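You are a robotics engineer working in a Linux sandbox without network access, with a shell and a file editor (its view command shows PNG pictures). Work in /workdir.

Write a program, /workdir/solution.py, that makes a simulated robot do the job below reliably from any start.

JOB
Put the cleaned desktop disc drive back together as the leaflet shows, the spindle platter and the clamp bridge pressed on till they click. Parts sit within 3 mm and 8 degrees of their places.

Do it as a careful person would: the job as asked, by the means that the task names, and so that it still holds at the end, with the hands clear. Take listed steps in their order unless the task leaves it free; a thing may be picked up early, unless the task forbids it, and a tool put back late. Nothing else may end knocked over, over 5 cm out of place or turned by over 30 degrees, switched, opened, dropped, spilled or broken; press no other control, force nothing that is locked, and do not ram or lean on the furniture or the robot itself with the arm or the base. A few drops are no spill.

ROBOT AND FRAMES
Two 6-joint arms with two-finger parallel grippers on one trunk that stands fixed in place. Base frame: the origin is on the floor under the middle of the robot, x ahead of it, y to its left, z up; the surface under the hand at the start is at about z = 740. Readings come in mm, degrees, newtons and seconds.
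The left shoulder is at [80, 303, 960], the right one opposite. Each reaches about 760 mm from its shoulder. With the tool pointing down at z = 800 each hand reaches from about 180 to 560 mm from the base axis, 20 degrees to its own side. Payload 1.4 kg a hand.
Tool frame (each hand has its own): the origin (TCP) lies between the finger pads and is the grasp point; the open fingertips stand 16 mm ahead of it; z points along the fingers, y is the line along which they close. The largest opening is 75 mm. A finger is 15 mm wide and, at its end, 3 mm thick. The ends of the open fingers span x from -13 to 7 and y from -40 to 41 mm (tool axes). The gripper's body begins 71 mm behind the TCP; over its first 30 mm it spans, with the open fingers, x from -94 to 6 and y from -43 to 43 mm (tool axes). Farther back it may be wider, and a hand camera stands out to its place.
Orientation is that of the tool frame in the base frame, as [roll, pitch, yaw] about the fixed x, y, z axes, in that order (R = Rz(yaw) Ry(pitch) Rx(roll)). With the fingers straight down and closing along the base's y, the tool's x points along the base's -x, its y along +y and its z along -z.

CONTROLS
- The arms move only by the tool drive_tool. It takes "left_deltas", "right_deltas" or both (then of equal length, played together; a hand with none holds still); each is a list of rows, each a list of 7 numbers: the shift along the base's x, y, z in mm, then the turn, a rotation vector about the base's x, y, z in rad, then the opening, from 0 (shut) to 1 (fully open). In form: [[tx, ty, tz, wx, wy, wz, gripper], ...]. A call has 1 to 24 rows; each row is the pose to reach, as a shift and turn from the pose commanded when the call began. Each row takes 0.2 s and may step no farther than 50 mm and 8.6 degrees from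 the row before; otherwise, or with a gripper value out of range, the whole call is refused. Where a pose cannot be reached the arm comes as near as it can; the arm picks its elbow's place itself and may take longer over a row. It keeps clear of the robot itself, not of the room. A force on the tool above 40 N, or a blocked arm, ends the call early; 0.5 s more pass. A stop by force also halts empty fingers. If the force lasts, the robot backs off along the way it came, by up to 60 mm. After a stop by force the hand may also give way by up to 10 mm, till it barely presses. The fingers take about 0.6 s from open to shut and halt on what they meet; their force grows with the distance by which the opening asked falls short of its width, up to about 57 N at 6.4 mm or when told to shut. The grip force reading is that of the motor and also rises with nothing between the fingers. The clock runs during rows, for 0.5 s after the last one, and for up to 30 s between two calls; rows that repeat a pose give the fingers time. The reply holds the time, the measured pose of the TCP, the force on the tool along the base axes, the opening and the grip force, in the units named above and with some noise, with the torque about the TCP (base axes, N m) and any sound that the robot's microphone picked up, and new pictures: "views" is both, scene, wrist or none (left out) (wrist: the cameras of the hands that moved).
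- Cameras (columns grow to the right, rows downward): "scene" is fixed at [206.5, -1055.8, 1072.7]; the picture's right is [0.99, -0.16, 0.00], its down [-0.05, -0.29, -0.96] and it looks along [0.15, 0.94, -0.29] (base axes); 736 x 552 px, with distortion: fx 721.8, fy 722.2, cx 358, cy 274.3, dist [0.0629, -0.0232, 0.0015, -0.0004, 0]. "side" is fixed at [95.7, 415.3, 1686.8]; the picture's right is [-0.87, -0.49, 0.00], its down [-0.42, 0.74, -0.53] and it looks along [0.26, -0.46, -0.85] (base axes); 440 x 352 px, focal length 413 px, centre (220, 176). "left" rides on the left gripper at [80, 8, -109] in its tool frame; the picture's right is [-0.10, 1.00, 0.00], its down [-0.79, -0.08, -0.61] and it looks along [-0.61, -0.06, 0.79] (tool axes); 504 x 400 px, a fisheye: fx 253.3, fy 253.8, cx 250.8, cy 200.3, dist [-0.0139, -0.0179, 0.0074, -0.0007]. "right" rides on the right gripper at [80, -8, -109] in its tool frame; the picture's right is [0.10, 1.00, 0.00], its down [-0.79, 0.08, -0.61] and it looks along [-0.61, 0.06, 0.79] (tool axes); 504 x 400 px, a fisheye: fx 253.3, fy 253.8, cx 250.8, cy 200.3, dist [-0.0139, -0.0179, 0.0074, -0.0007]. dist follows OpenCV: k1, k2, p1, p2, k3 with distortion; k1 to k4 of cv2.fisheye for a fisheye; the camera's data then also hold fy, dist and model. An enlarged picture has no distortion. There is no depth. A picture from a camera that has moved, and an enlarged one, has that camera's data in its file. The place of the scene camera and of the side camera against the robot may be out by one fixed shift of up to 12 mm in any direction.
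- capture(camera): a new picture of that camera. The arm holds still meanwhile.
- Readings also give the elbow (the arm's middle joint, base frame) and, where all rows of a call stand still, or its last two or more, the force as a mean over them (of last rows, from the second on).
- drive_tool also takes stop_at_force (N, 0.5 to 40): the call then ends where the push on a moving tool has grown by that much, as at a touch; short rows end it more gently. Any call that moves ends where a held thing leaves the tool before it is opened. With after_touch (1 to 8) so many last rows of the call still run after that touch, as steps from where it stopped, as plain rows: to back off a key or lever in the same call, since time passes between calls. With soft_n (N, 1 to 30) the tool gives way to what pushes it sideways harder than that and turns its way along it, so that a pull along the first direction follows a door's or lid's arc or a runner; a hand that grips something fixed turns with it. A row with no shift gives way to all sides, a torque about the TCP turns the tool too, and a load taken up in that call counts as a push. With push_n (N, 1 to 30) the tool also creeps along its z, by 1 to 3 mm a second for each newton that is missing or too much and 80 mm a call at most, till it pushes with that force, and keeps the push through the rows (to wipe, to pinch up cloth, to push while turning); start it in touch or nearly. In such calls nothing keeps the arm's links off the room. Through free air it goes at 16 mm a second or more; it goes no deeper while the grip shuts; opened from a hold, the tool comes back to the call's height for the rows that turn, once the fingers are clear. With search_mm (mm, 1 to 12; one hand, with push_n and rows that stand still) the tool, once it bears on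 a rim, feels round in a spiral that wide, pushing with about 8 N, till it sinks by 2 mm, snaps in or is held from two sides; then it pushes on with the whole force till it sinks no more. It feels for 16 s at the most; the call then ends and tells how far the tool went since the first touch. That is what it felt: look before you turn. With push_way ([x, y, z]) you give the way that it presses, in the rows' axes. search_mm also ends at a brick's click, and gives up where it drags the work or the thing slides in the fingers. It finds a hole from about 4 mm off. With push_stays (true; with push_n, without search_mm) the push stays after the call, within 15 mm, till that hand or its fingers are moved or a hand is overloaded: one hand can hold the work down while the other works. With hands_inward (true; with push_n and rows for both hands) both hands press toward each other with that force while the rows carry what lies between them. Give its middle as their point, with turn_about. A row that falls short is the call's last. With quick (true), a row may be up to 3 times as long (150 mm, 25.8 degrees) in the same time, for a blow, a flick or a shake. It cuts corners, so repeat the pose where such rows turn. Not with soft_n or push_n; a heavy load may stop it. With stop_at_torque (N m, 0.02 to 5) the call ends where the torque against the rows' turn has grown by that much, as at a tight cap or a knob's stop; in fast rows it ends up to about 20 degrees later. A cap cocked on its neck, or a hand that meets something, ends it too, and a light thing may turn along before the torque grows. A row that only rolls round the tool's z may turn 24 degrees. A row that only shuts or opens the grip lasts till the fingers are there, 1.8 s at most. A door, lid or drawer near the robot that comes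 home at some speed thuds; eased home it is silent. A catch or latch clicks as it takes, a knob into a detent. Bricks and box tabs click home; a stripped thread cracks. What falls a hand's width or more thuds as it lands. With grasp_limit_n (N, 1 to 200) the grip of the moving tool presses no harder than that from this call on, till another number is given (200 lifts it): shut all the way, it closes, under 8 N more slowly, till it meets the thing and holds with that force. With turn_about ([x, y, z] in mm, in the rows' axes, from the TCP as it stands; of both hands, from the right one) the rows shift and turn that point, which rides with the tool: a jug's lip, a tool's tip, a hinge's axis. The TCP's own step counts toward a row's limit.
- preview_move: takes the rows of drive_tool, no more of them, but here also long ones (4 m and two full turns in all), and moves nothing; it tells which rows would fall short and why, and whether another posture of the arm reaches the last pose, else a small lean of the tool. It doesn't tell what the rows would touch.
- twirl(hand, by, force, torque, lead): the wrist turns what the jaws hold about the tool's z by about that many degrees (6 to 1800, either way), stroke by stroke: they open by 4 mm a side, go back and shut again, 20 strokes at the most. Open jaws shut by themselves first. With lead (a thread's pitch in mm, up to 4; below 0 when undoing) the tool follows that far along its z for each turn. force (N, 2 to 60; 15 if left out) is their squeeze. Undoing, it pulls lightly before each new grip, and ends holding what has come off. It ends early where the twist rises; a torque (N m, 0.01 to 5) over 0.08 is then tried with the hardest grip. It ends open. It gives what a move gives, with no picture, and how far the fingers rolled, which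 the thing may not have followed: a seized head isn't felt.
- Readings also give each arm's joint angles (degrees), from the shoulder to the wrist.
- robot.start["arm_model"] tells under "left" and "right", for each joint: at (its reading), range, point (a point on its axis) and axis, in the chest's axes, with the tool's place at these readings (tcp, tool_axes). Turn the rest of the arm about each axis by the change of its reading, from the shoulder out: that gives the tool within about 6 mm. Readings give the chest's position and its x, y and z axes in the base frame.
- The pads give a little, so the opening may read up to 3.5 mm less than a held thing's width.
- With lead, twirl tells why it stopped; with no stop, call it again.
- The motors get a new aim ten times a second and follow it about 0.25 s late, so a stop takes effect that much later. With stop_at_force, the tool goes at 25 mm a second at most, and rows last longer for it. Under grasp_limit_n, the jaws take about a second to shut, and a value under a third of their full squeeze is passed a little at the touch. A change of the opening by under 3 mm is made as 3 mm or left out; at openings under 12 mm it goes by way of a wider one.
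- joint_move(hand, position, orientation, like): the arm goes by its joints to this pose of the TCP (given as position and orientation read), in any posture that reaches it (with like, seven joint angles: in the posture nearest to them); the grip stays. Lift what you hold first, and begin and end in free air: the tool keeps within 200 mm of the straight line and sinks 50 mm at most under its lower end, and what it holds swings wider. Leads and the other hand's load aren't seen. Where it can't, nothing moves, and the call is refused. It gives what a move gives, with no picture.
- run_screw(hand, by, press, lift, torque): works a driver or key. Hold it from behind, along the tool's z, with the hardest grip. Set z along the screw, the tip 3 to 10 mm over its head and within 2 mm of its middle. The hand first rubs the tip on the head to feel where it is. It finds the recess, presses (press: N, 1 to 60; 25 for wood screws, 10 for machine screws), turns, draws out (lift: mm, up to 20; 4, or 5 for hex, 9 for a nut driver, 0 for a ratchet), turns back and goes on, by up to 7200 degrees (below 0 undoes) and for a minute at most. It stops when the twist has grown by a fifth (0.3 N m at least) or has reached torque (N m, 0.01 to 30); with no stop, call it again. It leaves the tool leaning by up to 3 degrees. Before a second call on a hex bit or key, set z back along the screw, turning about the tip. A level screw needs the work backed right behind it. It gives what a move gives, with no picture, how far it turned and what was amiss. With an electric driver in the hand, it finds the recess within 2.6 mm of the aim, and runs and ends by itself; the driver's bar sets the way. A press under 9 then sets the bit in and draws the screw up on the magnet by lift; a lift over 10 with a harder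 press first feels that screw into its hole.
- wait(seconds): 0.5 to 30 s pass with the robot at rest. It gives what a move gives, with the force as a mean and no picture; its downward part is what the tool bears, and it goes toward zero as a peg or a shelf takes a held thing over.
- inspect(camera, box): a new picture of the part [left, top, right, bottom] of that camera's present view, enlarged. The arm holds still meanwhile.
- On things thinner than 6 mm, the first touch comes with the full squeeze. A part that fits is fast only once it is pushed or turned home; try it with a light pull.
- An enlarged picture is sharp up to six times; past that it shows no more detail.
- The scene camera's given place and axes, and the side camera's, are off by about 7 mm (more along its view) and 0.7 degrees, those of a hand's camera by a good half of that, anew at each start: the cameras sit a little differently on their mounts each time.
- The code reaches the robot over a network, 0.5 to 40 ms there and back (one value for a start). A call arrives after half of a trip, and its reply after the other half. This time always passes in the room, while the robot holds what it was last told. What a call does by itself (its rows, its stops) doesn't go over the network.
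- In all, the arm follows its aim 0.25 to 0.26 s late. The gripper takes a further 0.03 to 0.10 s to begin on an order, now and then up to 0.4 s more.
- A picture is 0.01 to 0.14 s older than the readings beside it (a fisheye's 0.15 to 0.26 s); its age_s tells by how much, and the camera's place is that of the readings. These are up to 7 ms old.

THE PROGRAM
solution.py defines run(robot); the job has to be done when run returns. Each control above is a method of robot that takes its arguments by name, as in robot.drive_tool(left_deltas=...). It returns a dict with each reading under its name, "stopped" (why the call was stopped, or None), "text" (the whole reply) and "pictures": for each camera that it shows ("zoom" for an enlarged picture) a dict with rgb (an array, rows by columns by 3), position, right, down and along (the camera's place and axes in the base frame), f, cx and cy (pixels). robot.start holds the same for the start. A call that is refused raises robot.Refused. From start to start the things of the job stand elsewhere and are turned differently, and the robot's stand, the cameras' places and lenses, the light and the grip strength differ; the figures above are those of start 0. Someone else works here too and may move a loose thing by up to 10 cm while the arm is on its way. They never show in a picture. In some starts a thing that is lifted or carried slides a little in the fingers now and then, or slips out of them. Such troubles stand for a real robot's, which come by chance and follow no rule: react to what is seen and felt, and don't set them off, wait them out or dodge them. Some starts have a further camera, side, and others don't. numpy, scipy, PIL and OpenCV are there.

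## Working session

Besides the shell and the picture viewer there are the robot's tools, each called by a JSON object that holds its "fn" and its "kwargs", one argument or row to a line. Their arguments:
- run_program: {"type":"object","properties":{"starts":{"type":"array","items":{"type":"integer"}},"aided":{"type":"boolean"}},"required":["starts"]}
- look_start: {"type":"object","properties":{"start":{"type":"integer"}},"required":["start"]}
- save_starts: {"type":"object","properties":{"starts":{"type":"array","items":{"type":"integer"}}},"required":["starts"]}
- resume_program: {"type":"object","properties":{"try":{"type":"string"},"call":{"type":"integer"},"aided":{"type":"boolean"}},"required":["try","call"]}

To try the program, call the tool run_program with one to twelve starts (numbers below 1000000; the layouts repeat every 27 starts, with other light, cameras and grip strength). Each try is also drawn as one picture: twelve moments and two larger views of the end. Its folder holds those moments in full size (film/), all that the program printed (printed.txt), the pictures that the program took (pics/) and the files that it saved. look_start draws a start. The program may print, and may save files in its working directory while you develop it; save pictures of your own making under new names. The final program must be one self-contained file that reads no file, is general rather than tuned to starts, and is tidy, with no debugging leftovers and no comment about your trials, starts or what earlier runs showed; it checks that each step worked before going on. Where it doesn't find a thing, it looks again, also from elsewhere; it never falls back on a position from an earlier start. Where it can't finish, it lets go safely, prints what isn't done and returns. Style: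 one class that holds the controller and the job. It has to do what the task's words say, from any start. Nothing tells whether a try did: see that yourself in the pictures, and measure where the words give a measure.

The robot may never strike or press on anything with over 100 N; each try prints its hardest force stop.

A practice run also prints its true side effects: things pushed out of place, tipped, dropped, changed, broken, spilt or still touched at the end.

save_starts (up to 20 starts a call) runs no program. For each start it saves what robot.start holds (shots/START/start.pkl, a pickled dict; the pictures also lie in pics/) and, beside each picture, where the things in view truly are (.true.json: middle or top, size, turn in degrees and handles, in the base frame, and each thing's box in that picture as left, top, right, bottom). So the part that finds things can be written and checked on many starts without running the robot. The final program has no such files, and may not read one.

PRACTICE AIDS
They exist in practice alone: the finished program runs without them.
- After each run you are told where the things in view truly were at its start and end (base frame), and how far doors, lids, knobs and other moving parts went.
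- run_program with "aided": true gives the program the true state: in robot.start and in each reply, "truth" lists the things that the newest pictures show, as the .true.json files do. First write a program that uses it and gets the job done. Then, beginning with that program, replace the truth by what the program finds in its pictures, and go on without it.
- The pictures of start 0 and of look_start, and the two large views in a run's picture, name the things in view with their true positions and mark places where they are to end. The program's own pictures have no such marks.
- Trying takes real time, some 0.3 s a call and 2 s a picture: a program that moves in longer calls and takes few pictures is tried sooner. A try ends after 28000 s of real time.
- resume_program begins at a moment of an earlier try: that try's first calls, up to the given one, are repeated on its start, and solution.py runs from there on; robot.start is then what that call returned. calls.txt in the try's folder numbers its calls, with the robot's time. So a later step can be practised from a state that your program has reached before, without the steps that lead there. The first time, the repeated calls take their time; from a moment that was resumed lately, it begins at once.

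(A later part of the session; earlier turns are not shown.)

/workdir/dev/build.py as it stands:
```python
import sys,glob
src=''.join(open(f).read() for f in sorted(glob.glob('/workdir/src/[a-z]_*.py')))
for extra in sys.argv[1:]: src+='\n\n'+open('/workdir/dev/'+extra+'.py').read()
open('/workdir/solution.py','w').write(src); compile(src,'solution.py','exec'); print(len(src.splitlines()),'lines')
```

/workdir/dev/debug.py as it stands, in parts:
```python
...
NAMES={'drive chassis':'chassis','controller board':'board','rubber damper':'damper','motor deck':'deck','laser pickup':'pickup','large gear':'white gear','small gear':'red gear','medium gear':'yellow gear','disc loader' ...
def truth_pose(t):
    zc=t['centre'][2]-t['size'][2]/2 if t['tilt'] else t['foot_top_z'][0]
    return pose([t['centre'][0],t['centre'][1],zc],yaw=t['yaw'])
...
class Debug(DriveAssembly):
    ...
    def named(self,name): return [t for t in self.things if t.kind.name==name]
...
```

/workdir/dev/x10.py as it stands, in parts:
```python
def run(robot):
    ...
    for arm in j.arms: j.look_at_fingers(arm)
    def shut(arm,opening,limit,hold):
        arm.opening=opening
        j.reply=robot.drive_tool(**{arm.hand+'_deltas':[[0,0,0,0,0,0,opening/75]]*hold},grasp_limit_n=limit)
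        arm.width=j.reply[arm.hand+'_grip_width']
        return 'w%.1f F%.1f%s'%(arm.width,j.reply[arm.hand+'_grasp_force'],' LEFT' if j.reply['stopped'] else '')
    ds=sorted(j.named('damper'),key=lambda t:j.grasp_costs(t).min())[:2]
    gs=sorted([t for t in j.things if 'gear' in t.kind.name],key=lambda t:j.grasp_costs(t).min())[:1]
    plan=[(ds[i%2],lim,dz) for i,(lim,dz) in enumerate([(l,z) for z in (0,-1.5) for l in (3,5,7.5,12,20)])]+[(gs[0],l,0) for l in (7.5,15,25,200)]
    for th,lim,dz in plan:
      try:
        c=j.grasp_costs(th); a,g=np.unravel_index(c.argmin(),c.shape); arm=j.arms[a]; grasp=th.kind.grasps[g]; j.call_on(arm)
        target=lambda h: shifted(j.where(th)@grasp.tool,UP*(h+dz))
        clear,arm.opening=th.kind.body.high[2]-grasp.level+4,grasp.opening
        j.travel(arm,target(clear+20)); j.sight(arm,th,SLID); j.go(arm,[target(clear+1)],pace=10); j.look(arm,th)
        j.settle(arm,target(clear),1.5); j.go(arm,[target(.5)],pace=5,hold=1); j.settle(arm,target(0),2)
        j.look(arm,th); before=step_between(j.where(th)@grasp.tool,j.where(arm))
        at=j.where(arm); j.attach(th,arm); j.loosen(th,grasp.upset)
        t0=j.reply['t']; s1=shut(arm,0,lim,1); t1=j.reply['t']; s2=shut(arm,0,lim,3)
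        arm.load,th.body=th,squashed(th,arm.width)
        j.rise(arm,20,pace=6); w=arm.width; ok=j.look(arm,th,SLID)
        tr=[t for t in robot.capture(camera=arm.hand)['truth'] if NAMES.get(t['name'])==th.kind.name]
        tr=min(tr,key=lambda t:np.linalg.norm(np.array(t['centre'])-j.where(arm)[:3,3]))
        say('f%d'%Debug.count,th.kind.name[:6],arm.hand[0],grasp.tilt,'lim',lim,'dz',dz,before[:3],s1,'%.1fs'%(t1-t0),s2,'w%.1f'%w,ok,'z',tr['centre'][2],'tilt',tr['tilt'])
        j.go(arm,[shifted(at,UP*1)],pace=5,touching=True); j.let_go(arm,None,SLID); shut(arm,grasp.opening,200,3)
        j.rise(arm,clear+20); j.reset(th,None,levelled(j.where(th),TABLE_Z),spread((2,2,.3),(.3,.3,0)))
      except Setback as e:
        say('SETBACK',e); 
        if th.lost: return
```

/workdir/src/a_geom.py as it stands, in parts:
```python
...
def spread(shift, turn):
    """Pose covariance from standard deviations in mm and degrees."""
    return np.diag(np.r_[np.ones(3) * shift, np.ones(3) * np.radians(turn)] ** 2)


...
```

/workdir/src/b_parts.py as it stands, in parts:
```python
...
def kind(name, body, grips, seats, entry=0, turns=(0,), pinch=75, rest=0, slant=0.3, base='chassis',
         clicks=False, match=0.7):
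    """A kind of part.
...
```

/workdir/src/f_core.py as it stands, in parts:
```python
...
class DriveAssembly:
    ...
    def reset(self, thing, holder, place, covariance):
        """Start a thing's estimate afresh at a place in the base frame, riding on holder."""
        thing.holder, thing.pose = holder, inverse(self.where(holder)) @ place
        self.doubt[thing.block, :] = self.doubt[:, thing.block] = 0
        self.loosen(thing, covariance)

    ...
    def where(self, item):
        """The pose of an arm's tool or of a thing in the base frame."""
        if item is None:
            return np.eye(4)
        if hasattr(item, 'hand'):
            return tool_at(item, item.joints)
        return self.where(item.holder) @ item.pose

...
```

View /workdir/view/a.png

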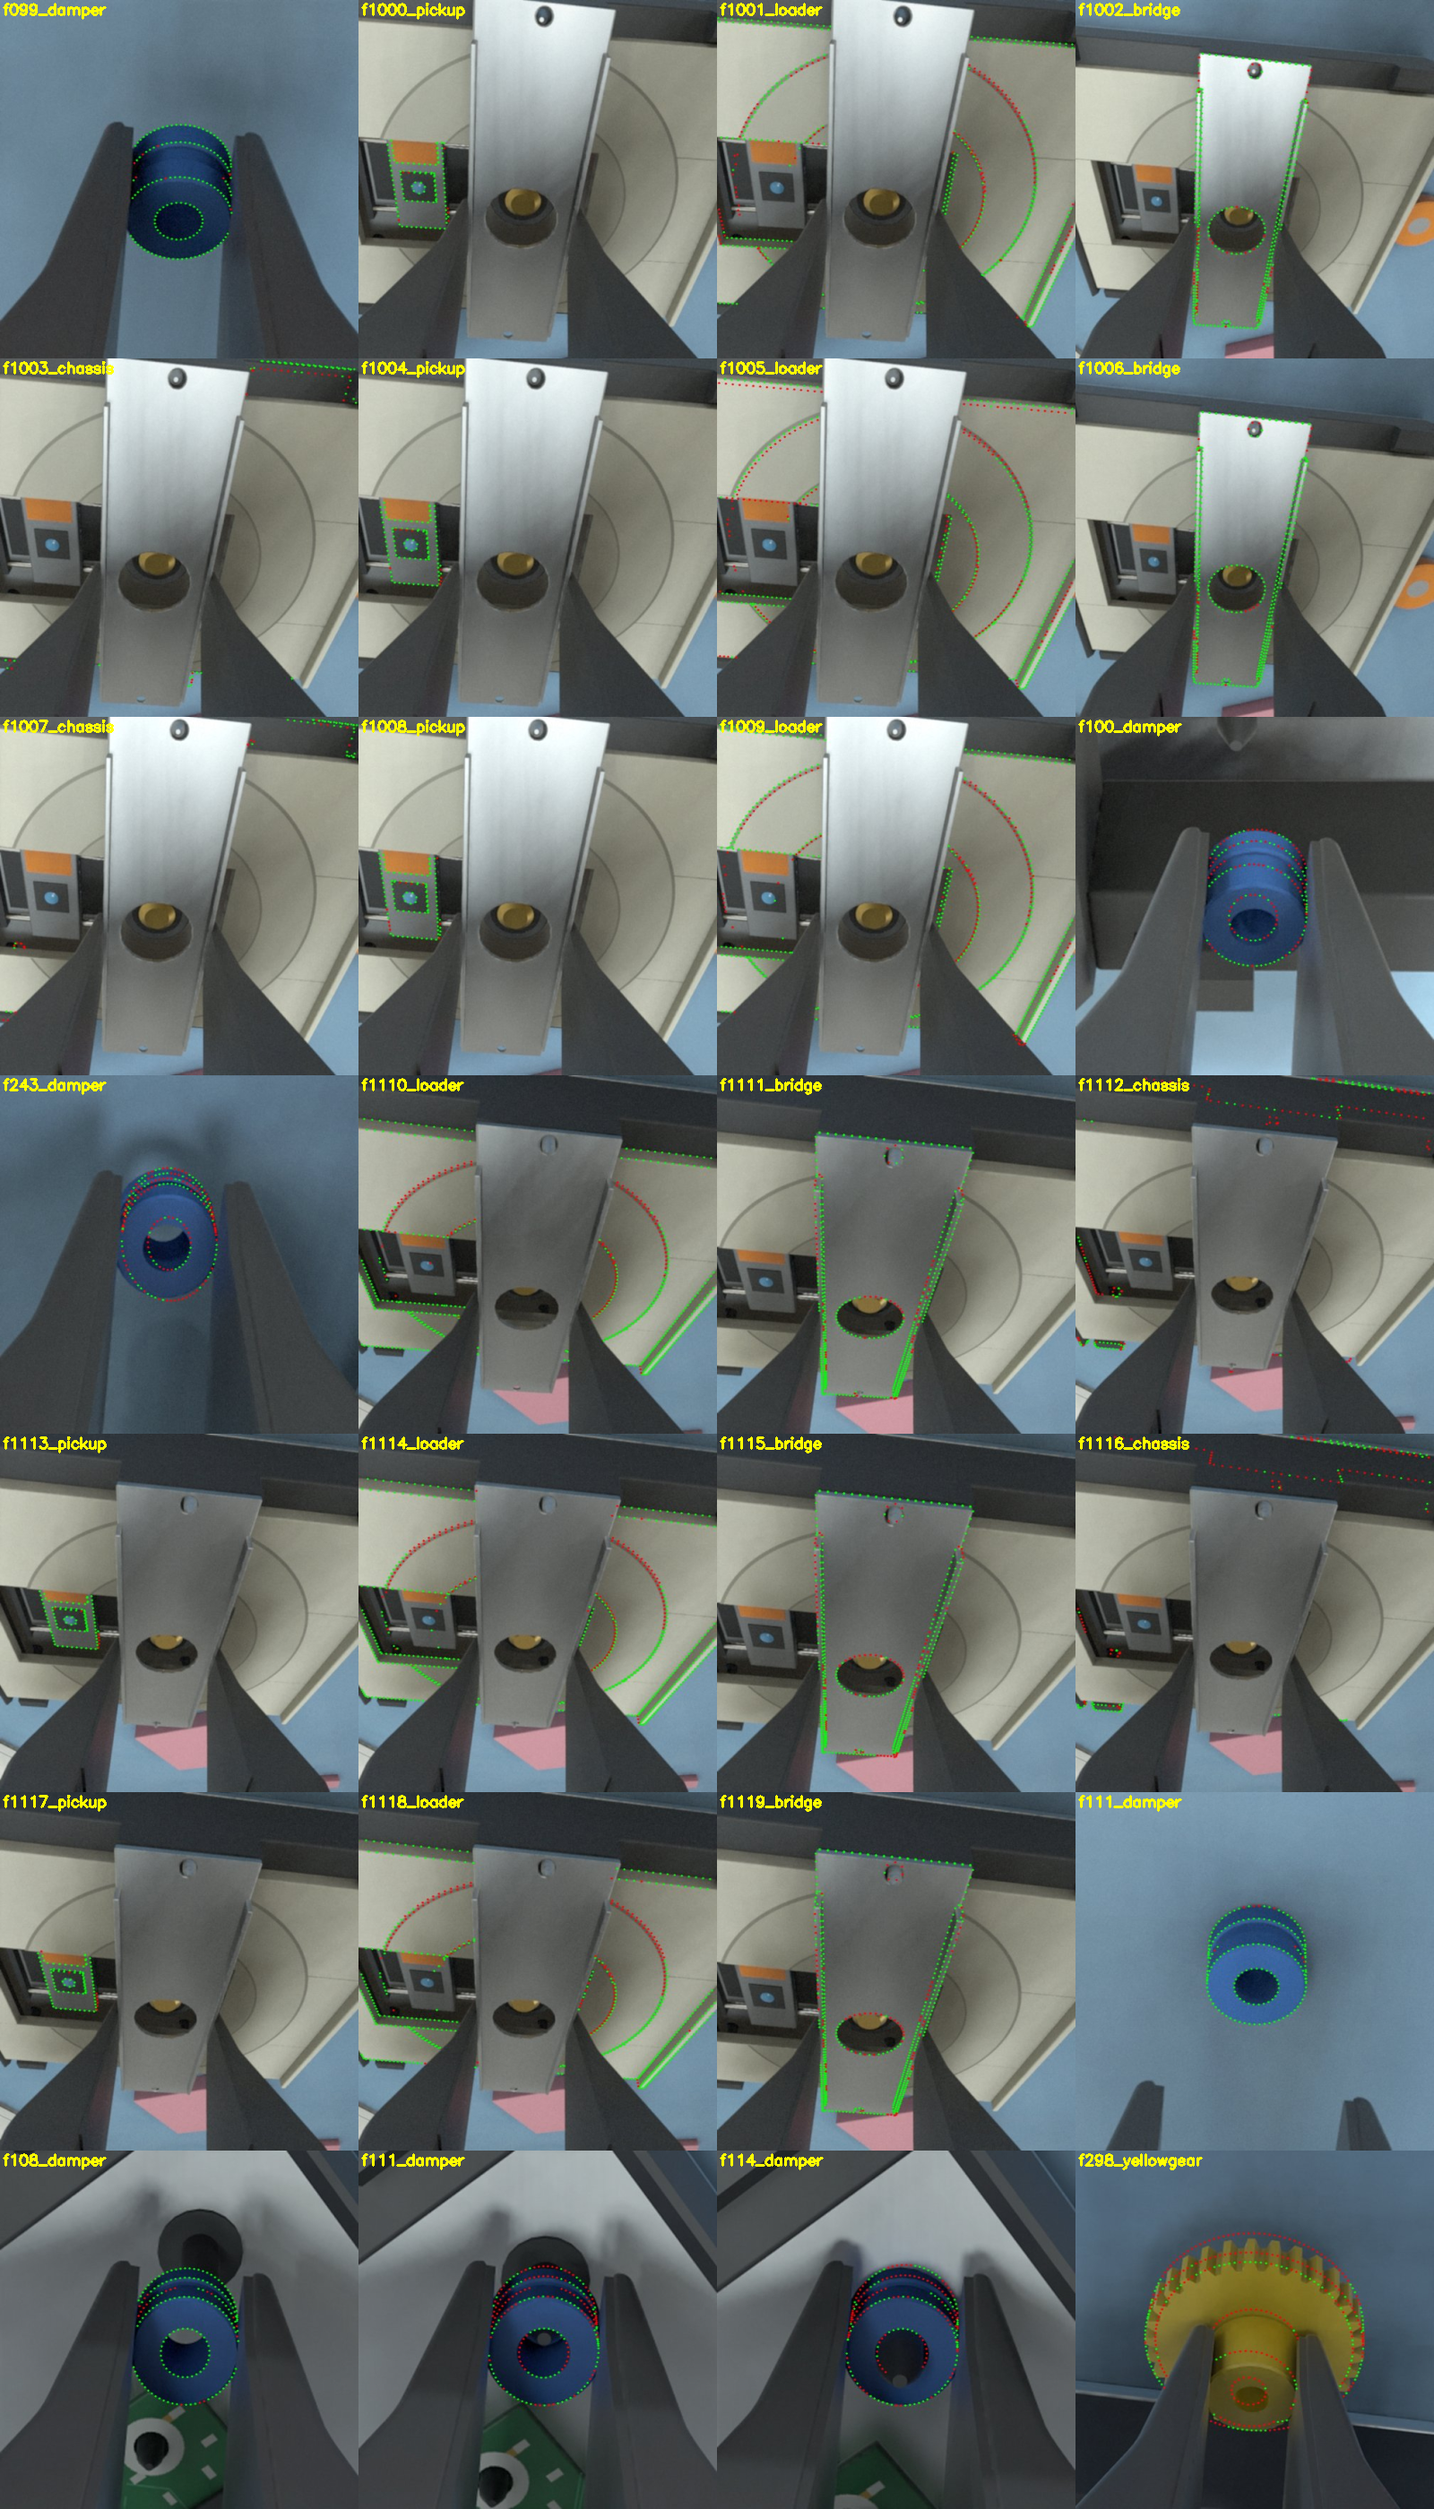

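```bash
cd /workdir && for s in 21 12; do echo "--- $s"; grep -n -E "^==|picked|   !|Setback|seated|bear|offset" runs/024_start$s/log.txt | grep -A60 "== bridge" | head -62 | cut -c1-150; done; grep -h -B3 -A2 snap runs/019*/log.txt runs/020*/log.txt 2>/dev/null | cut -c1-150 | head -50
```

```text
--- 21
668:== bridge L0 w40 SEAT [0.2] t=777 real 991 call 788
672:  picked w 39.4 F 57.0 [-0.5  0.1  0.3] [-0.1  0.2  0.1]
681:  offset [ 2.2  1.8 12.2  0.5 -0.4 -0.3] [0.0, -0.9, -0.5]
686:  offset [ 0.6  2.1  4.2 -0.   0.3 -0.2] [1.1, 0.3, 1.3]
687:  bear 3.5 [-1.3, 0.5, 1.9] [ 0.5  1.3 -0.2]
688:  bear 8 [-0.3, 1.0, 6.8] [ 0.5  0.7 -1.8]
689:  bear 11 [-0.6, 0.7, 9.5] [ 0.6  1.1 -2.1]
690:  bear 14 [0.2, -0.5, 12.3] [ 0.3  1.3 -2.6]
691:  bear 17 [0.3, -0.1, 15.8] [ 0.3  1.5 -2.9]
692:  bear 20 [0.2, 1.5, 18.9] [ 0.3  1.5 -3.3]
693:  bear 23 [-0.8, 1.0, 21.9] [ 0.4  1.8 -3.6]
694:  bear 26 [-0.6, 0.4, 26.0] [ 0.2  2.  -3.8]
695:  bear 29 [-1.1, 0.9, 28.1] [-1.3  3.1 -5.7]
696:  bear 32 [-1.2, 1.0, 30.4] [-3.1  4.3 -9.2]
697:  bear 35 [-1.4, 0.9, 33.2] [-3.2  4.5 -9.7]
698:  bear 1 [-0.6, -0.2, 3.6] [ 3.5 -4.2  8.4]
703:  offset [-0.6  8.3 12.  -0.9  1.7  1.1] [-0.1, 1.2, -0.9]
708:  offset [ 0.  -2.   7.1 -0.3  0.  -0. ] [-0.9, -0.5, 2.9]
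713:  offset [ 1.1 -6.6 12.2 -0.5 -0.5 -0.2] [1.3, -0.8, -0.7]
718:  offset [-1.1  2.6  6.2 -0.1 -0.1 -0.4] [-1.4, -0.2, 4.1]
723:  offset [ 1.8 -1.6 12.4 -0.1 -0.   0.1] [-1.5, 1.1, -0.8]
728:  offset [ 0.5  2.8  5.7 -0.1 -0.8 -0.4] [-0.9, 0.9, 2.2]
733:  offset [-0.9 -2.8 11.9 -0.3  0.1  0.1] [-1.6, 0.4, -0.4]
738:  offset [-2.2  0.   6.3 -0.1 -0.2 -0.1] [-0.1, 0.0, 2.4]
743:  offset [-0.6 -4.1 12.3 -0.4 -0.1 -0.1] [0.1, 0.1, -0.9]
748:  offset [ 0.9 -2.6  6.4 -0.3 -0.1  0.1] [0.8, -1.0, 2.7]
753:  offset [ 0.2  1.8 12.5 -1.   1.4  1.6] [0.9, -1.3, -0.8]
758:  offset [ 1.   0.5  7.  -0.4  0.2  0.1] [0.2, 0.6, 2.6]
763:  offset [-2.8  1.4 10.2  0.1 -0.1 -0.2] [-1.6, 0.0, -1.3]
768:  offset [-2.2  0.8  7.  -0.1  0.   0. ] [0.9, 0.0, 2.2]
769:f544 Setback: the bridge does not go in.
770:== bridge L0 w40 >(344,220,20) [2.7] t=860 real 1122 call 880
772:  bear 1 [-0.2, 1.2, -0.6] [-0.4 -0.8  0.3]
774:== bridge L0 w40 SEAT [0.3] t=870 real 1130 call 888
778:  picked w 39.4 F 57.2 [0.4 0.  0.1] [-0.5 -0.2 -0.1]
787:  offset [ 0.8 -0.7 10.9  0.4  0.   0.2] [-1.5, 1.0, -1.0]
792:  offset [-0.1  0.6  6.   0.1 -0.1  0.1] [-0.2, 0.2, 3.0]
797:  offset [ 0.5 -0.7 10.7 -0.1 -0.2  0. ] [0.2, -0.7, -0.7]
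802:  offset [ 1.8 -2.   7.9  0.7 -0.5 -1.1] [-0.6, 0.1, 1.4]
807:  offset [-0.3 -0.2 12.  -0.4 -0.1  0.2] [-0.1, -0.6, 0.0]
812:  offset [-0.4 -0.1  8.7 -0.1 -0.   0.5] [-0.9, 0.2, 3.8]
817:  offset [ 2.6 -0.5 11.2  0.  -0.1  0. ] [-1.0, 0.4, -0.8]
822:  offset [ 1.4 -0.2  9.7  0.7 -0.1  0.1] [0.1, 1.0, 4.1]
827:  offset [-0.9 -1.  10.5 -0.3 -0.1  0.2] [1.2, -1.3, -1.7]
832:  offset [-0.2 -3.   9.3 -0.4 -0.1 -0. ] [-1.8, 1.4, 3.3]
837:  offset [ 0.3 -2.7 11.  -0.2  0.   0. ] [-0.6, 0.5, -1.1]
842:  offset [ 0.7 -3.1  9.3 -0.4 -0.1  0. ] [-0.4, 0.2, 4.6]
847:  offset [-0.  -0.3 11.   0.7  0.1  0.3] [1.8, -1.0, -1.2]
852:  offset [ 0.7  1.5 10.7 -0.1  0.1  0. ] [1.2, -0.6, 6.4]
857:  offset [-0.6  1.9 10.8 -0.6  0.   0. ] [1.0, 0.5, -0.7]
862:  offset [-2.9  0.8 10.1 -0.2 -0.1 -0.2] [-1.2, 1.8, 5.8]
863:f617 Setback: the bridge does not go in.
864:== bridge L0 w40 >(380,220,-40) [2.7] t=932 real 1238 call 965
866:  bear 1 [-0.7, -0.1, -0.9] [-0.3 -0.7  0.2]
868:== bridge L0 w40 SEAT [0.3] t=942 real 1248 call 973
872:  picked w 39.4 F 57.1 [0.1 0.1 0.5] [-0.4  0.1  0.2]
881:  offset [ 0.7  1.  14.   1.1 -0.6 -0.9] [0.3, -0.4, -1.0]
886:  offset [ 0.4 -0.3 10.8  0.2  0.7 -0.6] [-1.0, 1.5, 6.6]
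891:  offset [ 0.2  1.2 12.1 -0.3  0.1  0.7] [1.8, 0.3, 0.1]
896:  offset [-0.3  0.2 11.9  0.3  0.   0.2] [-1.9, 1.8, 8.3]
901:  offset [-0.3  0.5 12.   0.1 -0.2  0.2] [1.1, 1.1, 3.2]
906:  offset [-0.4  1.7 11.8 -0.2 -0.1  0.2] [-2.9, 3.4, 12.8]
--- 12
879:== bridge L10 w40 >(308,-88,100) [4.4] t=1063 real 1379 call 1092
883:  picked w 39.1 F 55.8 [ 1.3 -0.1 -0.4] [ 0.1 -0.5 -0. ]
885:  bear 1 [-1.0, 0.9, 0.8] [-1.  -0.6  0.2]
887:== bridge R0 w40 SEAT [0.2] t=1086 real 1402 call 1109
891:  picked w 39.4 F 55.7 [0.5 0.  0.5] [-0.1  0.1 -0.3]
900:  offset [ 0.1  0.3 13.   0.   0.  -0.2] [-0.5, -0.1, -1.1]
905:  offset [-0.9  0.3  5.  -0.2  0.  -0. ] [1.3, 0.8, 1.8]
910:  offset [ 0.1 -0.7 10.1  0.1 -0.2 -0.2] [0.1, 0.1, -1.1]
915:  offset [-1.  -0.   5.  -0.1  0.1  0.1] [2.0, 1.0, 1.7]
920:  offset [ 0.1 -0.  13.5 -0.2 -0.5 -0. ] [1.1, 0.5, -1.0]
925:  offset [-1.2 -0.2  5.  -0.1  0.2  0.2] [-1.8, -0.9, 0.9]
930:  offset [ 0.5  1.6  8.4 -0.1  0.2  0. ] [0.9, 0.8, -0.4]
935:  offset [ 1.4  0.9  7.4 -0.2 -0.1  0.3] [0.2, 0.5, 3.8]
940:  offset [-1.  -4.9 11.6  0.5  0.2  0.2] [1.5, 0.5, -1.9]
945:  offset [-0.1 -0.4  7.5 -0.2  1.   0.9] [2.0, 0.5, 2.1]
950:  offset [ 1.8 -1.6 12.1 -0.3 -0.1  0.1] [0.5, 1.1, -1.4]
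955:  offset [ 1.2 -2.4  8.4 -0.1  0.  -0.1] [0.1, 0.1, 4.4]
960:  offset [-0.   2.4 11.2 -0.1 -0.1 -0.1] [1.5, 0.8, 0.1]
965:  offset [-0.4  1.8  7.9 -0.2 -0.2  0.1] [1.2, 0.8, 3.0]
970:  offset [-3.3 -1.3 10.4 -0.1 -0.1  0.1] [0.2, 0.9, -1.3]
975:  offset [-2.2 -1.8  8.6 -0.2 -0.4  0. ] [-1.7, -1.3, 1.9]
976:f692 Setback: the bridge does not go in.
977:== bridge R0 w40 >(362,-176,-19) [2.6] t=1165 real 1518 call 1194
979:  bear 1 [-1.8, -0.1, -0.8] [-0.1 -0.6  0.1]
981:== bridge R0 w40 SEAT [0.1] t=1177 real 1529 call 1202
985:  picked w 39.4 F 55.6 [ 0.2  0.  -0.8] [0.2 0.  0.2]
994:  offset [-0.8 -0.2 10.2  0.3  0.3  0. ] [0.2, -0.3, -0.2]
999:  offset [ 1.1 -0.2  7.8 -0.6  1.   0.1] [-1.0, 1.1, 1.4]
1004:  offset [ 0.6 -1.7 13.1  0.1 -0.4  0.1] [-2.3, -0.5, -0.3]
1009:  offset [ 0.8 -0.8  8.5 -0.2 -0.  -0. ] [2.1, 0.8, 3.0]
1014:  offset [ 1.3 -0.7 10.7  0.1 -0.3 -0.1] [0.7, 0.9, -1.1]
1019:  offset [-1.1  0.3  8.4 -0.1  0.   0.2] [0.6, 0.1, 4.1]
1024:  offset [ 2.  -0.2 10.7 -0.1 -0.2  0.1] [-1.6, -1.1, -0.8]
1029:  offset [ 1.3 -0.1  8.  -0.3 -0.1  0. ] [1.3, 0.2, 2.0]
1034:  offset [-1.1 -2.7  9.8 -0.   0.  -0.1] [0.6, 0.8, -1.7]
1039:  offset [-0.4 -2.5  8.8 -0.2 -0.1 -0.1] [-1.3, -0.2, 2.2]
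1044:  offset [ 3.1 -1.5 12.1 -0.1 -0.1  0.2] [-0.7, -1.3, -0.4]
1049:  offset [ 0.4 -0.5  7.7 -0.   0.2  0. ] [0.3, 0.0, 2.2]
1054:  offset [ 0.1  2.3 12.  -0.2 -0.2  0.1] [1.3, 0.2, -1.6]
1059:  offset [ 0.   1.3  8.  -0.2 -0.2  0.1] [-0.6, 0.2, 1.7]
1064:  offset [-1.9 -1.8 10.3 -0.2 -0.1  0.1] [0.5, 0.1, -1.3]
1069:  offset [-1.7 -2.   8.7 -0.1 -0.2  0. ] [0.3, 0.1, 2.1]
1070:f765 Setback: the bridge does not go in.
1071:== bridge R0 w40 >(362,-198,0) [2.5] t=1247 real 1643 call 1286
1073:  bear 1 [0.9, 0.1, 1.0] [-0.2  0.6  0.3]
1075:== bridge R0 w40 SEAT [0.1] t=1257 real 1653 call 1294
1079:  picked w 39.4 F 55.9 [1.7 0.  0.6] [ 0.4 -0.6 -0. ]
1088:  offset [-1.6 -1.6 11.2  0.3  0.3 -0.1] [-1.1, 0.3, -0.3]
1093:  offset [-0.4 -1.5  8.5  0.1 -0.  -0.1] [-0.4, -0.3, 3.7]
1098:  offset [ 1.  -1.2 11.3 -0.1 -0.1 -0. ] [0.0, -0.3, -0.9]
1103:  offset [ 0.2 -0.6  8.3 -0.2  0.   0.1] [0.5, 0.5, 2.0]
1108:  offset [-1.  -0.6 11.1 -0.1 -0.   0. ] [0.4, 0.5, -1.1]
1113:  offset [-1.2  0.1  8.6 -0.  -0.1  0.1] [1.6, 0.4, 1.5]
1118:  offset [ 2.1  0.3 11.7 -0.4  0.   0.3] [-1.3, -0.6, -0.4]
1123:  offset [ 0.8  1.1  8.3 -0.1 -0.  -0. ] [-0.4, -0.2, 2.5]
1128:  offset [-1.4 -2.7 11.   0.6  1.3  0.4] [0.7, 0.6, -0.3]
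1133:  offset [-0.9 -2.7  9.9 -0.8  1.4 -0.1] [0.4, 0.1, 2.9]
1138:  offset [ 1.4 -1.4 11.9 -0.2 -0.2 -0. ] [1.1, 0.3, -1.1]
1143:  offset [ 1.4 -1.3 10.2 -0.4  1.1  0.1] [0.0, 1.2, 3.6]
1148:  offset [-0.9  0.9 11.9 -0.4 -0.2 -0.1] [1.0, 0.4, -1.3]
1153:  offset [-0.8  1.2 11.1 -0.1  0.1  0.1] [-0.5, -0.4, 3.1]
1158:  offset [-0.4 -2.3 11.8 -0.  -0.3  0.1] [0.2, 0.2, -0.5]
  down [ 0.2  0.2 -0.2] [-1.1, -0.8, 1.3]
  press 10 [-0.1  0.2 -0.9] [-0.6, -0.7, 3.1]
  press 20 [ 0.3  0.  -1.9] [2.0, 0.2, 8.4]
   ! None ['heard: snap']
  press 30 [ 0.3  0.4 -3. ] [0.9, 0.6, 11.7]
  pressed 30 [0.9, 0.6, 11.7] True
--
  press 40 [ 0.3 -0.4  1. ] [-2.1, 2.8, 15.5]
  press 50 [ 0.3 -0.5  0.5] [-3.7, 3.1, 18.0]
  press 60 [ 0.2 -0.5 -0.2] [-4.1, 5.5, 21.4]
   ! None ['heard: snap']
  press 70 [-0.4 -0.2 -1.5] [-5.9, 5.9, 24.3]
  pressed 70 [-5.9, 5.9, 24.3] True
--
  press 20 [ 1.3  0.5 -1.1] [-1.6, -0.8, 6.2]
  press 30 [ 1.5  0.7 -2. ] [-2.5, -2.8, 9.3]
  press 40 [ 1.7  0.9 -2.7] [-3.7, -3.1, 12.1]
   ! None ['heard: snap']
  press 50 [ 1.5  0.7 -3.7] [-4.6, -4.1, 19.2]
  pressed 50 [-4.6, -4.1, 19.2] True
--
  press 30 [ 0.3  0.2 -0.8] [-0.8, 1.2, 11.0]
  press 40 [ 0.1 -0.1 -1.6] [-0.5, 0.0, 13.9]
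  press 50 [ 0.4  0.3 -2.4] [-1.7, 0.8, 16.1]
   ! None ['heard: snap']
  press 60 [ 0.2  0.5 -3.9] [-3.1, 2.3, 19.0]
  pressed 60 [-3.1, 2.3, 19.0] True
--
  press 30 [ 1.8  0.5 -1.8] [-5.0, -4.1, 10.2]
  press 40 [ 2.   0.7 -2.2] [-4.8, -4.9, 12.9]
  press 50 [ 1.8  1.1 -2.9] [-6.9, -5.9, 14.4]
   ! None ['heard: snap']
  press 60 [ 1.7  1.  -4.4] [-8.0, -7.7, 18.5]
  pressed 60 [-8.0, -7.7, 18.5] True
--
  press 10 [ 0.6 -0.1  2. ] [2.4, -2.6, 6.7]
  press 20 [ 0.8 -0.2  1.1] [2.1, -2.0, 10.9]
  press 30 [0.9 0.1 0.5] [0.6, 0.1, 12.2]
   ! None ['heard: snap']
  press 40 [ 1.  -0.3 -1.3] [0.8, -2.7, 13.8]
  pressed 40 [0.8, -2.7, 13.8] True
```

```bash
cd /workdir && sed -n 850,936p runs/024_start12/log.txt | cut -c1-150
```

```text
   f595 l loader m=0.92 n=331 s=0.7 [-0.2  0.6 -0. ] [-0.  -0.1 -0. ]
   f596 l loader m=0.88 n=378 s=0.9 [0.1 0.7 0.7] [ 0.  -0.2  0.1]
  picked w 54.1 F 56.1 [ 0.1 -0.  -0.1] [-0.2 -0.2  0.1]
   f597 l loader m=0.86 n=365 s=0.3 [ 0.1 -0.   0. ] [-0.  -0.1 -0. ]
   f598 l chassis m=0.89 n=138 s=1.0 [ 1.8 -0.1  0.4] [-0.1  0.1 -0. ]
   f599 l deck m=0.97 n=106 s=1.6 [-0.2  0.4 -0.7] [ 0.5  0.1 -0.1]
   f600 l pickup m=0.96 n=89 s=1.3 [-0.4  0.5 -0.6] [0.5 0.3 0.2]
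   f601 l loader m=0.87 n=364 s=0.4 [ 0.1 -0.   0.1] [-0.  -0.1 -0. ]
   f602 l chassis m=0.94 n=112 s=2.6 [-0.3 -0.4  0. ] [-0.9  0.2 -0.1]
   f603 l deck m=0.98 n=126 s=3.1 [-0.2  0.6 -0.1] [ 0.6  0.2 -0. ]
   f604 l pickup m=0.91 n=91 s=2.2 [-0.4  0.9 -0.8] [ 0.7 -0.8 -0.2]
  offset [ 0.5 -3.5 12.  -0.2 -0.3  0.3] [1.5, -0.2, 0.0]
   f605 l loader m=0.86 n=366 s=0.3 [ 0.1 -0.   0.1] [-0.  -0.1 -0. ]
   f606 l chassis m=0.83 n=202 s=1.5 [-0.1 -0.4  0.8] [-0.2  0.1  0.1]
   f607 l deck m=0.82 n=124 s=2.2 [-0.   0.5 -1. ] [ 0.4 -0.   0.1]
   f608 l pickup m=0.91 n=108 s=1.4 [-0.3  0.8 -1. ] [ 0.5 -0.5  0. ]
  offset [-0.1 -0.3  4.   0.1  0.1  0. ] [0.9, -0.2, 0.0]
  bear 3.5 [1.9, -1.1, 4.9] [-1.9  0.6 -0.8]
  bear 1 [0.5, -0.6, 1.0] [-0.4 -1.5  0.6]
   f609 l loader m=0.85 n=372 s=0.3 [ 0.  -0.   0.1] [-0.  0. -0.]
   f610 l chassis m=0.93 n=203 s=1.3 [-0.2  0.4 -0.3] [0.3 0.1 0.1]
   f611 l deck m=0.80 n=127 s=1.7 [-0.3  0.5 -0.7] [ 0.4  0.2 -0.1]
   f612 l pickup m=0.92 n=107 s=1.1 [-0.2  0.5 -0.5] [ 0.3 -0.4 -0.1]
  offset [-0.5 -1.   1.   0.3 -0.   0.1] [0.5, -0.6, 1.0]
   f613 l chassis m=0.93 n=137 s=0.8 [0.4 0.1 0.7] [-0. -0.  0.]
   f614 l deck m=0.81 n=134 s=1.5 [-0.   0.4 -0.8] [ 0.2 -0.1 -0.1]
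   f615 l pickup m=0.93 n=128 s=1.1 [-0.2  0.5 -1. ] [-0.  -0.2 -0. ]
   f616 l loader m=0.85 n=294 s=0.2 [-0.  -0.1 -0. ] [-0.3  0.1 -0. ]
  seated loader [-0.5 -1.1  1.   0.1  0.1  0.1]
== bridge L10 w40 >(308,-88,100) [4.4] t=1063 real 1379 call 1092
   f617 l bridge m=0.99 n=285 s=1.4 [-2.8 -1.3 -1.3] [-0.1 -0.5  0.2]
   f618 l bridge m=0.98 n=315 s=1.2 [-0.   1.   0.2] [-0.  -0.1 -0.1]
   f619 l bridge m=0.90 n=310 s=0.7 [-0.1 -0.9 -0. ] [ 0.3 -0.3 -0.1]
  picked w 39.1 F 55.8 [ 1.3 -0.1 -0.4] [ 0.1 -0.5 -0. ]
   f620 l bridge m=0.84 n=339 s=0.4 [-0.  0. -0.] [ 0.  -0.1  0. ]
  bear 1 [-1.0, 0.9, 0.8] [-1.  -0.6  0.2]
   f621 l bridge m=0.85 n=301 s=1.9 [-1.7 -0.4  2.5] [ 0.5  0.5 -0. ]
== bridge R0 w40 SEAT [0.2] t=1086 real 1402 call 1109
   f622 r bridge m=0.82 n=353 s=1.9 [2.5 0.1 0.1] [ 0.3 -0.6 -0.9]
   f623 r bridge m=0.80 n=366 s=1.1 [ 0.2 -0.1 -0.1] [ 0.4 -0.2 -0.2]
   f624 r bridge m=0.80 n=348 s=0.3 [0.1 0.3 0.2] [0.2 0.  0. ]
  picked w 39.4 F 55.7 [0.5 0.  0.5] [-0.1  0.1 -0.3]
   f625 r bridge m=0.83 n=350 s=0.9 [-0.1 -0.1  0.2] [-0.5  0.2  0. ]
   f626 r chassis m=0.73 n=70 s=5.6 [ 0.3 -1.3  1. ] [ 1.4 -1.1 -1.6]
   f627 r pickup m=0.93 n=110 s=6.3 [-1.1  1.5 -2. ] [-1.4  0.6  1.2]
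   f628 r loader m=0.87 n=297 s=9.5 [ 0.4  2.1 -1.5] [-0.8  1.   1.4]
   f629 r bridge m=0.83 n=344 s=0.5 [-0.1 -0.   0.1] [-0.3  0.1 -0. ]
   f630 r chassis m=0.51 n=39 s=6.7 [-1.9 -0.8 -0.9] [-0.6 -0.9  1.6] REJECT
   f631 r pickup m=0.94 n=125 s=2.2 [-1.8  0.4 -2.1] [-0.   0.3  0.5]
   f632 r loader m=0.84 n=291 s=1.0 [ 0.3 -0.1  0.5] [-0.1  0.1  0.1]
  offset [ 0.1  0.3 13.   0.   0.  -0.2] [-0.5, -0.1, -1.1]
   f633 r bridge m=0.85 n=345 s=0.5 [-0.1 -0.   0.1] [-0.2  0.1  0. ]
   f634 r chassis m=0.65 n=52 s=10.9 [ 1.1 -4.5 -2.5] [-0.5  1.6 -1.7] REJECT
   f635 r pickup m=0.93 n=109 s=1.8 [-1.   0.6 -1.8] [-0.3  0.5  0.3]
   f636 r loader m=0.82 n=290 s=0.4 [-0.   0.1 -0. ] [-0.1  0.   0. ]
  offset [-0.9  0.3  5.  -0.2  0.  -0. ] [1.3, 0.8, 1.8]
   f637 r bridge m=0.83 n=345 s=0.5 [-0.1 -0.   0.1] [-0.2  0.1 -0. ]
   f638 r chassis m=0.48 n=21 s=8.9 [ 1.2 -1.5 -0. ] [-2.  -1.9 -0.4] REJECT
   f639 r pickup m=0.95 n=105 s=1.2 [-0.1  0.5 -0.9] [0.  0.3 0.2]
   f640 r loader m=0.84 n=310 s=1.4 [ 0.4 -0.1  0.8] [-0.  -0.2 -0. ]
  offset [ 0.1 -0.7 10.1  0.1 -0.2 -0.2] [0.1, 0.1, -1.1]
   f641 r bridge m=0.85 n=345 s=0.6 [-0.1 -0.1  0.1] [-0.3  0.1 -0. ]
   f642 r chassis m=0.67 n=68 s=10.9 [ 0.  -1.9 -1.4] [ 1.9  1.8 -1.2] REJECT
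   f643 r pickup m=0.92 n=122 s=2.0 [-1.6  0.4 -1.7] [ 0.  -0.2 -0. ]
   f644 r loader m=0.82 n=298 s=0.6 [ 0.1 -0.  -0.1] [ 0.1  0.  -0. ]
  offset [-1.  -0.   5.  -0.1  0.1  0.1] [2.0, 1.0, 1.7]
   f645 r bridge m=0.84 n=344 s=0.6 [-0.1 -0.1  0.1] [-0.3  0.1  0. ]
   f646 r chassis m=0.56 n=47 s=5.2 [-0.4 -1.1  0.7] [ 0.3 -1.4  0.4] REJECT
   f647 r pickup m=0.95 n=106 s=1.1 [-0.7 -0.1 -0.7] [-0.   0.3  0.2]
   f648 r loader m=0.85 n=306 s=0.9 [ 0.2 -0.1  0.4] [-0.  -0.1  0.1]
  offset [ 0.1 -0.  13.5 -0.2 -0.5 -0. ] [1.1, 0.5, -1.0]
   f649 r bridge m=0.84 n=346 s=0.4 [-0.1 -0.   0.1] [-0.2  0.1  0. ]
   f650 r chassis m=0.60 n=47 s=8.3 [ 1.8 -1.  -0.7] [ 1.   0.7 -1.8] REJECT
   f651 r pickup m=0.93 n=107 s=1.2 [-0.4  0.2 -1.2] [-0.1  0.2  0.1]
   f652 r loader m=0.83 n=290 s=0.8 [-0.  -0.1 -0.1] [ 0.1 -0.1 -0.1]
  offset [-1.2 -0.2  5.  -0.1  0.2  0.2] [-1.8, -0.9, 0.9]
   f653 r bridge m=0.83 n=344 s=0.5 [-0.1 -0.   0.1] [-0.2  0.1  0. ]
   f654 r chassis m=0.51 n=43 s=9.5 [-2.2  2.3 -1.7] [-0.9 -0.1  1.8] REJECT
   f655 r pickup m=0.95 n=106 s=1.1 [-0.5  0.5 -0.3] [-0.   0.3  0.1]
   f656 r loader m=0.84 n=310 s=1.3 [ 0.2 -0.2  0.6] [-0.  -0.  -0.1]
  offset [ 0.5  1.6  8.4 -0.1  0.2  0. ] [0.9, 0.8, -0.4]
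   f657 r bridge m=0.83 n=343 s=0.4 [-0.1 -0.   0.1] [-0.2 -0.   0. ]
   f658 r chassis m=0.53 n=60 s=5.4 [-0.1 -0.1  0.1] [ 0.2 -1.6  0.5] REJECT
   f659 r pickup m=0.91 n=108 s=2.1 [-0.2  0.9 -1.2] [-0.1  0.1  0.1]
   f660 r loader m=0.83 n=297 s=1.2 [-0.3  0.2 -0.4] [ 0. -0. -0.]
  offset [ 1.4  0.9  7.4 -0.2 -0.1  0.3] [0.2, 0.5, 3.8]
   f661 r bridge m=0.82 n=339 s=0.5 [-0.1 -0.1  0.1] [-0.3  0.   0. ]
```

```bash
cd /workdir && python3 - <<'E'
import re
s=open('dev/x10.py').read()
s=s.replace("plan=[(ds[i%2],lim,dz) for i,(lim,dz) in enumerate([(l,z) for z in (0,-1.5) for l in (3,5,7.5,12,20)])]+[(gs[0],l,0) for l in (7.5,15,25,200)]","plan=[(ds[i%2],lim,0) for i,lim in enumerate([(11,6,11),(11,200,11),(0,6,11.3)]*5)]")
s=s.replace("s1=shut(arm,0,lim,1); t1=j.reply['t']; s2=shut(arm,0,lim,3)","s1=shut(arm,lim[0],lim[1],1); t1=j.reply['t']; s2=shut(arm,lim[2],lim[1],3)")
s=s.replace("""        if th.lost: return""","""        if th.lost:
            tr=[t for t in robot.capture(camera='scene')['truth'] if NAMES.get(t['name'])==th.kind.name and all(np.linalg.norm(j.where(o)[:2,3]-t['centre'][:2])>8 for o in j.named(th.kind.name) if o is not th)]
            j.reset(th,None,truth_pose(tr[0]),spread((2,2,.3),(.3,.3,0))); th.lost=False""")
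s=s.replace("th.kind.name[:6],arm.hand[0],grasp.tilt,'lim',lim,'dz',dz,before[:3],","lim,")
open('dev/x10.py','w').write(s)
E
python3 dev/build.py debug x10
```

```text
1893 lines
```

{"fn": "run_program", "kwargs": {
  "starts": [21,12],
  "aided": true
}}

```text
start 21: the program ran to its end; ended at 238 s after 234 calls; force stops 0; side effects: none; picture: runs/026_start21/film.png
truly, at the start (base frame, mm): drive chassis middle [454.0, -10.0, 762.0], turned 94.0 degrees; controller board middle [550.0, -380.0, 753.0], turned -126.0 degrees; rubber damper middle [464.0, -364.0, 744.0], turned 13.0 degrees; rubber damper middle [313.0, -369.0, 744.0], turned 78.0 degrees; rubber damper middle [573.0, -79.0, 744.0], turned -46.0 degrees; rubber damper middle [618.0, -262.0, 744.0], turned -11.0 degrees; motor deck middle [416.0, -259.0, 754.0], turned -36.0 degrees; laser pickup middle [467.0, -439.0, 745.0], turned -93.0 degrees; large gear middle [549.0, -157.0, 747.0], turned 77.0 degrees; small gear middle [560.0, -480.0, 747.0], turned 136.0 degrees; medium gear middle [314.0, -46.0, 747.0], turned 176.0 degrees; disc loader middle [546.0, 171.0, 756.0], turned -83.0 degrees; clamp disc middle [619.0, -100.0, 746.0], turned -21.0 degrees; spindle platter middle [409.0, -450.0, 745.0], turned 133.0 degrees; clamp bridge middle [471.0, 293.0, 753.0], turned -7.0 degrees; antistatic pad middle [471.0, 293.0, 744.0], turned -97.0 degrees
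truly, at the end (base frame, mm): drive chassis middle [454.0, -10.0, 762.0], turned 94.0 degrees; controller board middle [550.0, -380.0, 753.0], turned -126.0 degrees; rubber damper middle [461.0, -368.0, 744.0], turned 27.0 degrees; rubber damper middle [304.0, -371.0, 744.0], turned 59.0 degrees; rubber damper middle [573.0, -79.0, 744.0], turned -46.0 degrees; rubber damper middle [618.0, -262.0, 744.0], turned -11.0 degrees; motor deck middle [416.0, -259.0, 754.0], turned -36.0 degrees; laser pickup middle [467.0, -439.0, 745.0], turned -93.0 degrees; large gear middle [549.0, -157.0, 747.0], turned 77.0 degrees; small gear middle [560.0, -480.0, 747.0], turned 136.0 degrees; medium gear middle [314.0, -46.0, 747.0], turned 176.0 degrees; disc loader middle [546.0, 171.0, 756.0], turned -83.0 degrees; clamp disc middle [619.0, -100.0, 746.0], turned -21.0 degrees; spindle platter middle [409.0, -450.0, 745.0], turned 133.0 degrees; clamp bridge middle [471.0, 293.0, 753.0], turned -7.0 degrees; antistatic pad middle [501.0, -259.0, 745.0], turned -77.0 degrees
f6 (11, 6, 11) w10.9 F6.9 1.1s w11.6 F3.9 w11.6 True z 766.0 tilt 1
SETBACK the damper has slipped out of the fingers
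f10 (11, 200, 11) w11.6 F4.0 1.0s w11.6 F4.0 w11.6 True z 766.0 tilt 0
f14 (0, 6, 11.3) w11.2 F4.4 1.3s w11.2 F4.1 w11.2 True z 766.0 tilt 1
f18 (11, 6, 11) w11.2 F5.4 1.2s w11.2 F5.4 w11.2 False z 766.0 tilt 2
f22 (11, 200, 11) w11.4 F3.1 1.7s w11.2 F3.4 w11.2 True z 766.0 tilt 1
SETBACK the damper has slipped out of the fingers
f29 (11, 6, 11) w9.9 F10.7 1.0s w11.4 F3.1 w11.4 True z 766.0 tilt 0
f33 (11, 200, 11) w11.4 F3.9 1.7s w11.4 F3.3 w11.4 True z 765.0 tilt 0
f37 (0, 6, 11.3) w8.2 F29.2 1.9s w11.6 F3.1 w11.6 True z 767.0 tilt 1
f41 (11, 6, 11) w9.5 F12.2 LEFT 1.6s w14.5 F0.0 LEFT w11.2 False z 744.0 tilt 0
f45 (11, 200, 11) w11.2 F3.5 2.3s w11.2 F4.0 w11.2 True z 767.0 tilt 1
f49 (0, 6, 11.3) w7.7 F33.9 1.5s w11.1 F0.0 w11.6 True z 767.0 tilt 1
f53 (11, 6, 11) w11.2 F4.3 1.2s w11.2 F3.9 w11.2 True z 766.0 tilt 1
f57 (11, 200, 11) w11.4 F3.2 1.7s w11.2 F2.9 w11.2 True z 765.0 tilt 0
f61 (0, 6, 11.3) w9.7 F12.1 1.2s w11.6 F3.0 w11.6 True z 765.0 tilt 1

start 12: the program ran to its end; ended at 258 s after 244 calls; force stops 0; side effects: none; picture: runs/026_start12/film.png
truly, at the start (base frame, mm): drive chassis middle [503.0, -100.0, 762.0], turned -92.0 degrees; controller board middle [627.0, -314.0, 753.0], turned -93.0 degrees; rubber damper middle [464.0, -401.0, 744.0], turned 28.0 degrees; rubber damper middle [623.0, -190.0, 744.0], turned 57.0 degrees; rubber damper middle [618.0, -240.0, 744.0], turned -133.0 degrees; rubber damper middle [313.0, -371.0, 744.0], turned 28.0 degrees; motor deck middle [507.0, -274.0, 758.0], turned 106.0 degrees; laser pickup middle [384.0, -538.0, 745.0], turned -40.0 degrees; large gear middle [350.0, -299.0, 747.0], turned -123.0 degrees; small gear middle [567.0, -502.0, 747.0], turned -166.0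 degrees; medium gear middle [287.0, -196.0, 747.0], turned 168.0 degrees; disc loader middle [352.0, 93.0, 746.0], turned 178.0 degrees; clamp disc middle [373.0, -37.0, 746.0], turned 55.0 degrees; spindle platter middle [365.0, -442.0, 745.0], turned -119.0 degrees; clamp bridge middle [438.0, 275.0, 753.0], turned -8.0 degrees; antistatic pad middle [493.0, 100.0, 747.0], turned -90.0 degrees
truly, at the end (base frame, mm): drive chassis middle [503.0, -100.0, 762.0], turned -92.0 degrees; controller board middle [627.0, -314.0, 753.0], turned -93.0 degrees; rubber damper middle [455.0, -401.0, 744.0], turned 26.0 degrees; rubber damper middle [623.0, -190.0, 744.0], turned 57.0 degrees; rubber damper middle [618.0, -240.0, 744.0], turned -133.0 degrees; rubber damper middle [297.0, -367.0, 744.0], turned 13.0 degrees; motor deck middle [507.0, -274.0, 758.0], turned 106.0 degrees; laser pickup middle [384.0, -538.0, 745.0], turned -40.0 degrees; large gear middle [350.0, -299.0, 747.0], turned -123.0 degrees; small gear middle [567.0, -502.0, 747.0], turned -166.0 degrees; medium gear middle [287.0, -196.0, 747.0], turned 168.0 degrees; disc loader middle [352.0, 93.0, 746.0], turned 178.0 degrees; clamp disc middle [373.0, -37.0, 746.0], turned 55.0 degrees; spindle platter middle [365.0, -442.0, 745.0], turned -119.0 degrees; clamp bridge middle [438.0, 275.0, 753.0], turned -8.0 degrees; antistatic pad middle [498.0, -294.0, 745.0], turned -105.0 degrees
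f6 (11, 6, 11) w11.2 F4.0 2.2s w11.2 F4.6 LEFT w11.2 True z 765.0 tilt 0
f10 (11, 200, 11) w9.8 F10.5 LEFT 1.1s w11.2 F2.5 w11.2 True z 768.0 tilt 1
SETBACK the damper has slipped out of the fingers
f17 (11, 6, 11) w11.2 F4.0 1.3s w11.2 F4.0 w11.2 True z 768.0 tilt 1
f21 (11, 200, 11) w11.4 F3.3 1.8s w11.2 F3.3 w11.2 True z 763.0 tilt 0
f25 (0, 6, 11.3) w11.2 F4.7 1.4s w11.7 F2.8 w11.7 True z 766.0 tilt 0
f29 (11, 6, 11) w11.2 F3.0 1.2s w11.2 F3.5 w11.2 True z 764.0 tilt 0
f33 (11, 200, 11) w11.4 F3.2 1.8s w11.4 F2.9 w11.4 True z 765.0 tilt 0
f37 (0, 6, 11.3) w11.1 F3.9 1.4s w11.5 F2.2 w11.5 True z 764.0 tilt 0
f41 (11, 6, 11) w11.2 F3.6 1.2s w11.2 F3.8 w11.2 True z 766.0 tilt 0
f45 (11, 200, 11) w11.5 F2.6 1.8s w11.5 F3.0 w11.4 True z 764.0 tilt 0
f49 (0, 6, 11.3) w7.3 F31.9 1.4s w11.4 F2.9 w11.4 True z 766.0 tilt 0
f53 (11, 6, 11) w9.8 F10.2 1.2s w11.2 F3.4 w11.2 True z 766.0 tilt 0
f57 (11, 200, 11) w9.9 F9.4 0.8s w11.5 F3.0 w11.4 True z 766.0 tilt 1
f61 (0, 6, 11.3) w11.2 F4.6 1.4s w11.2 F4.6 w11.2 True z 766.0 tilt 1
```

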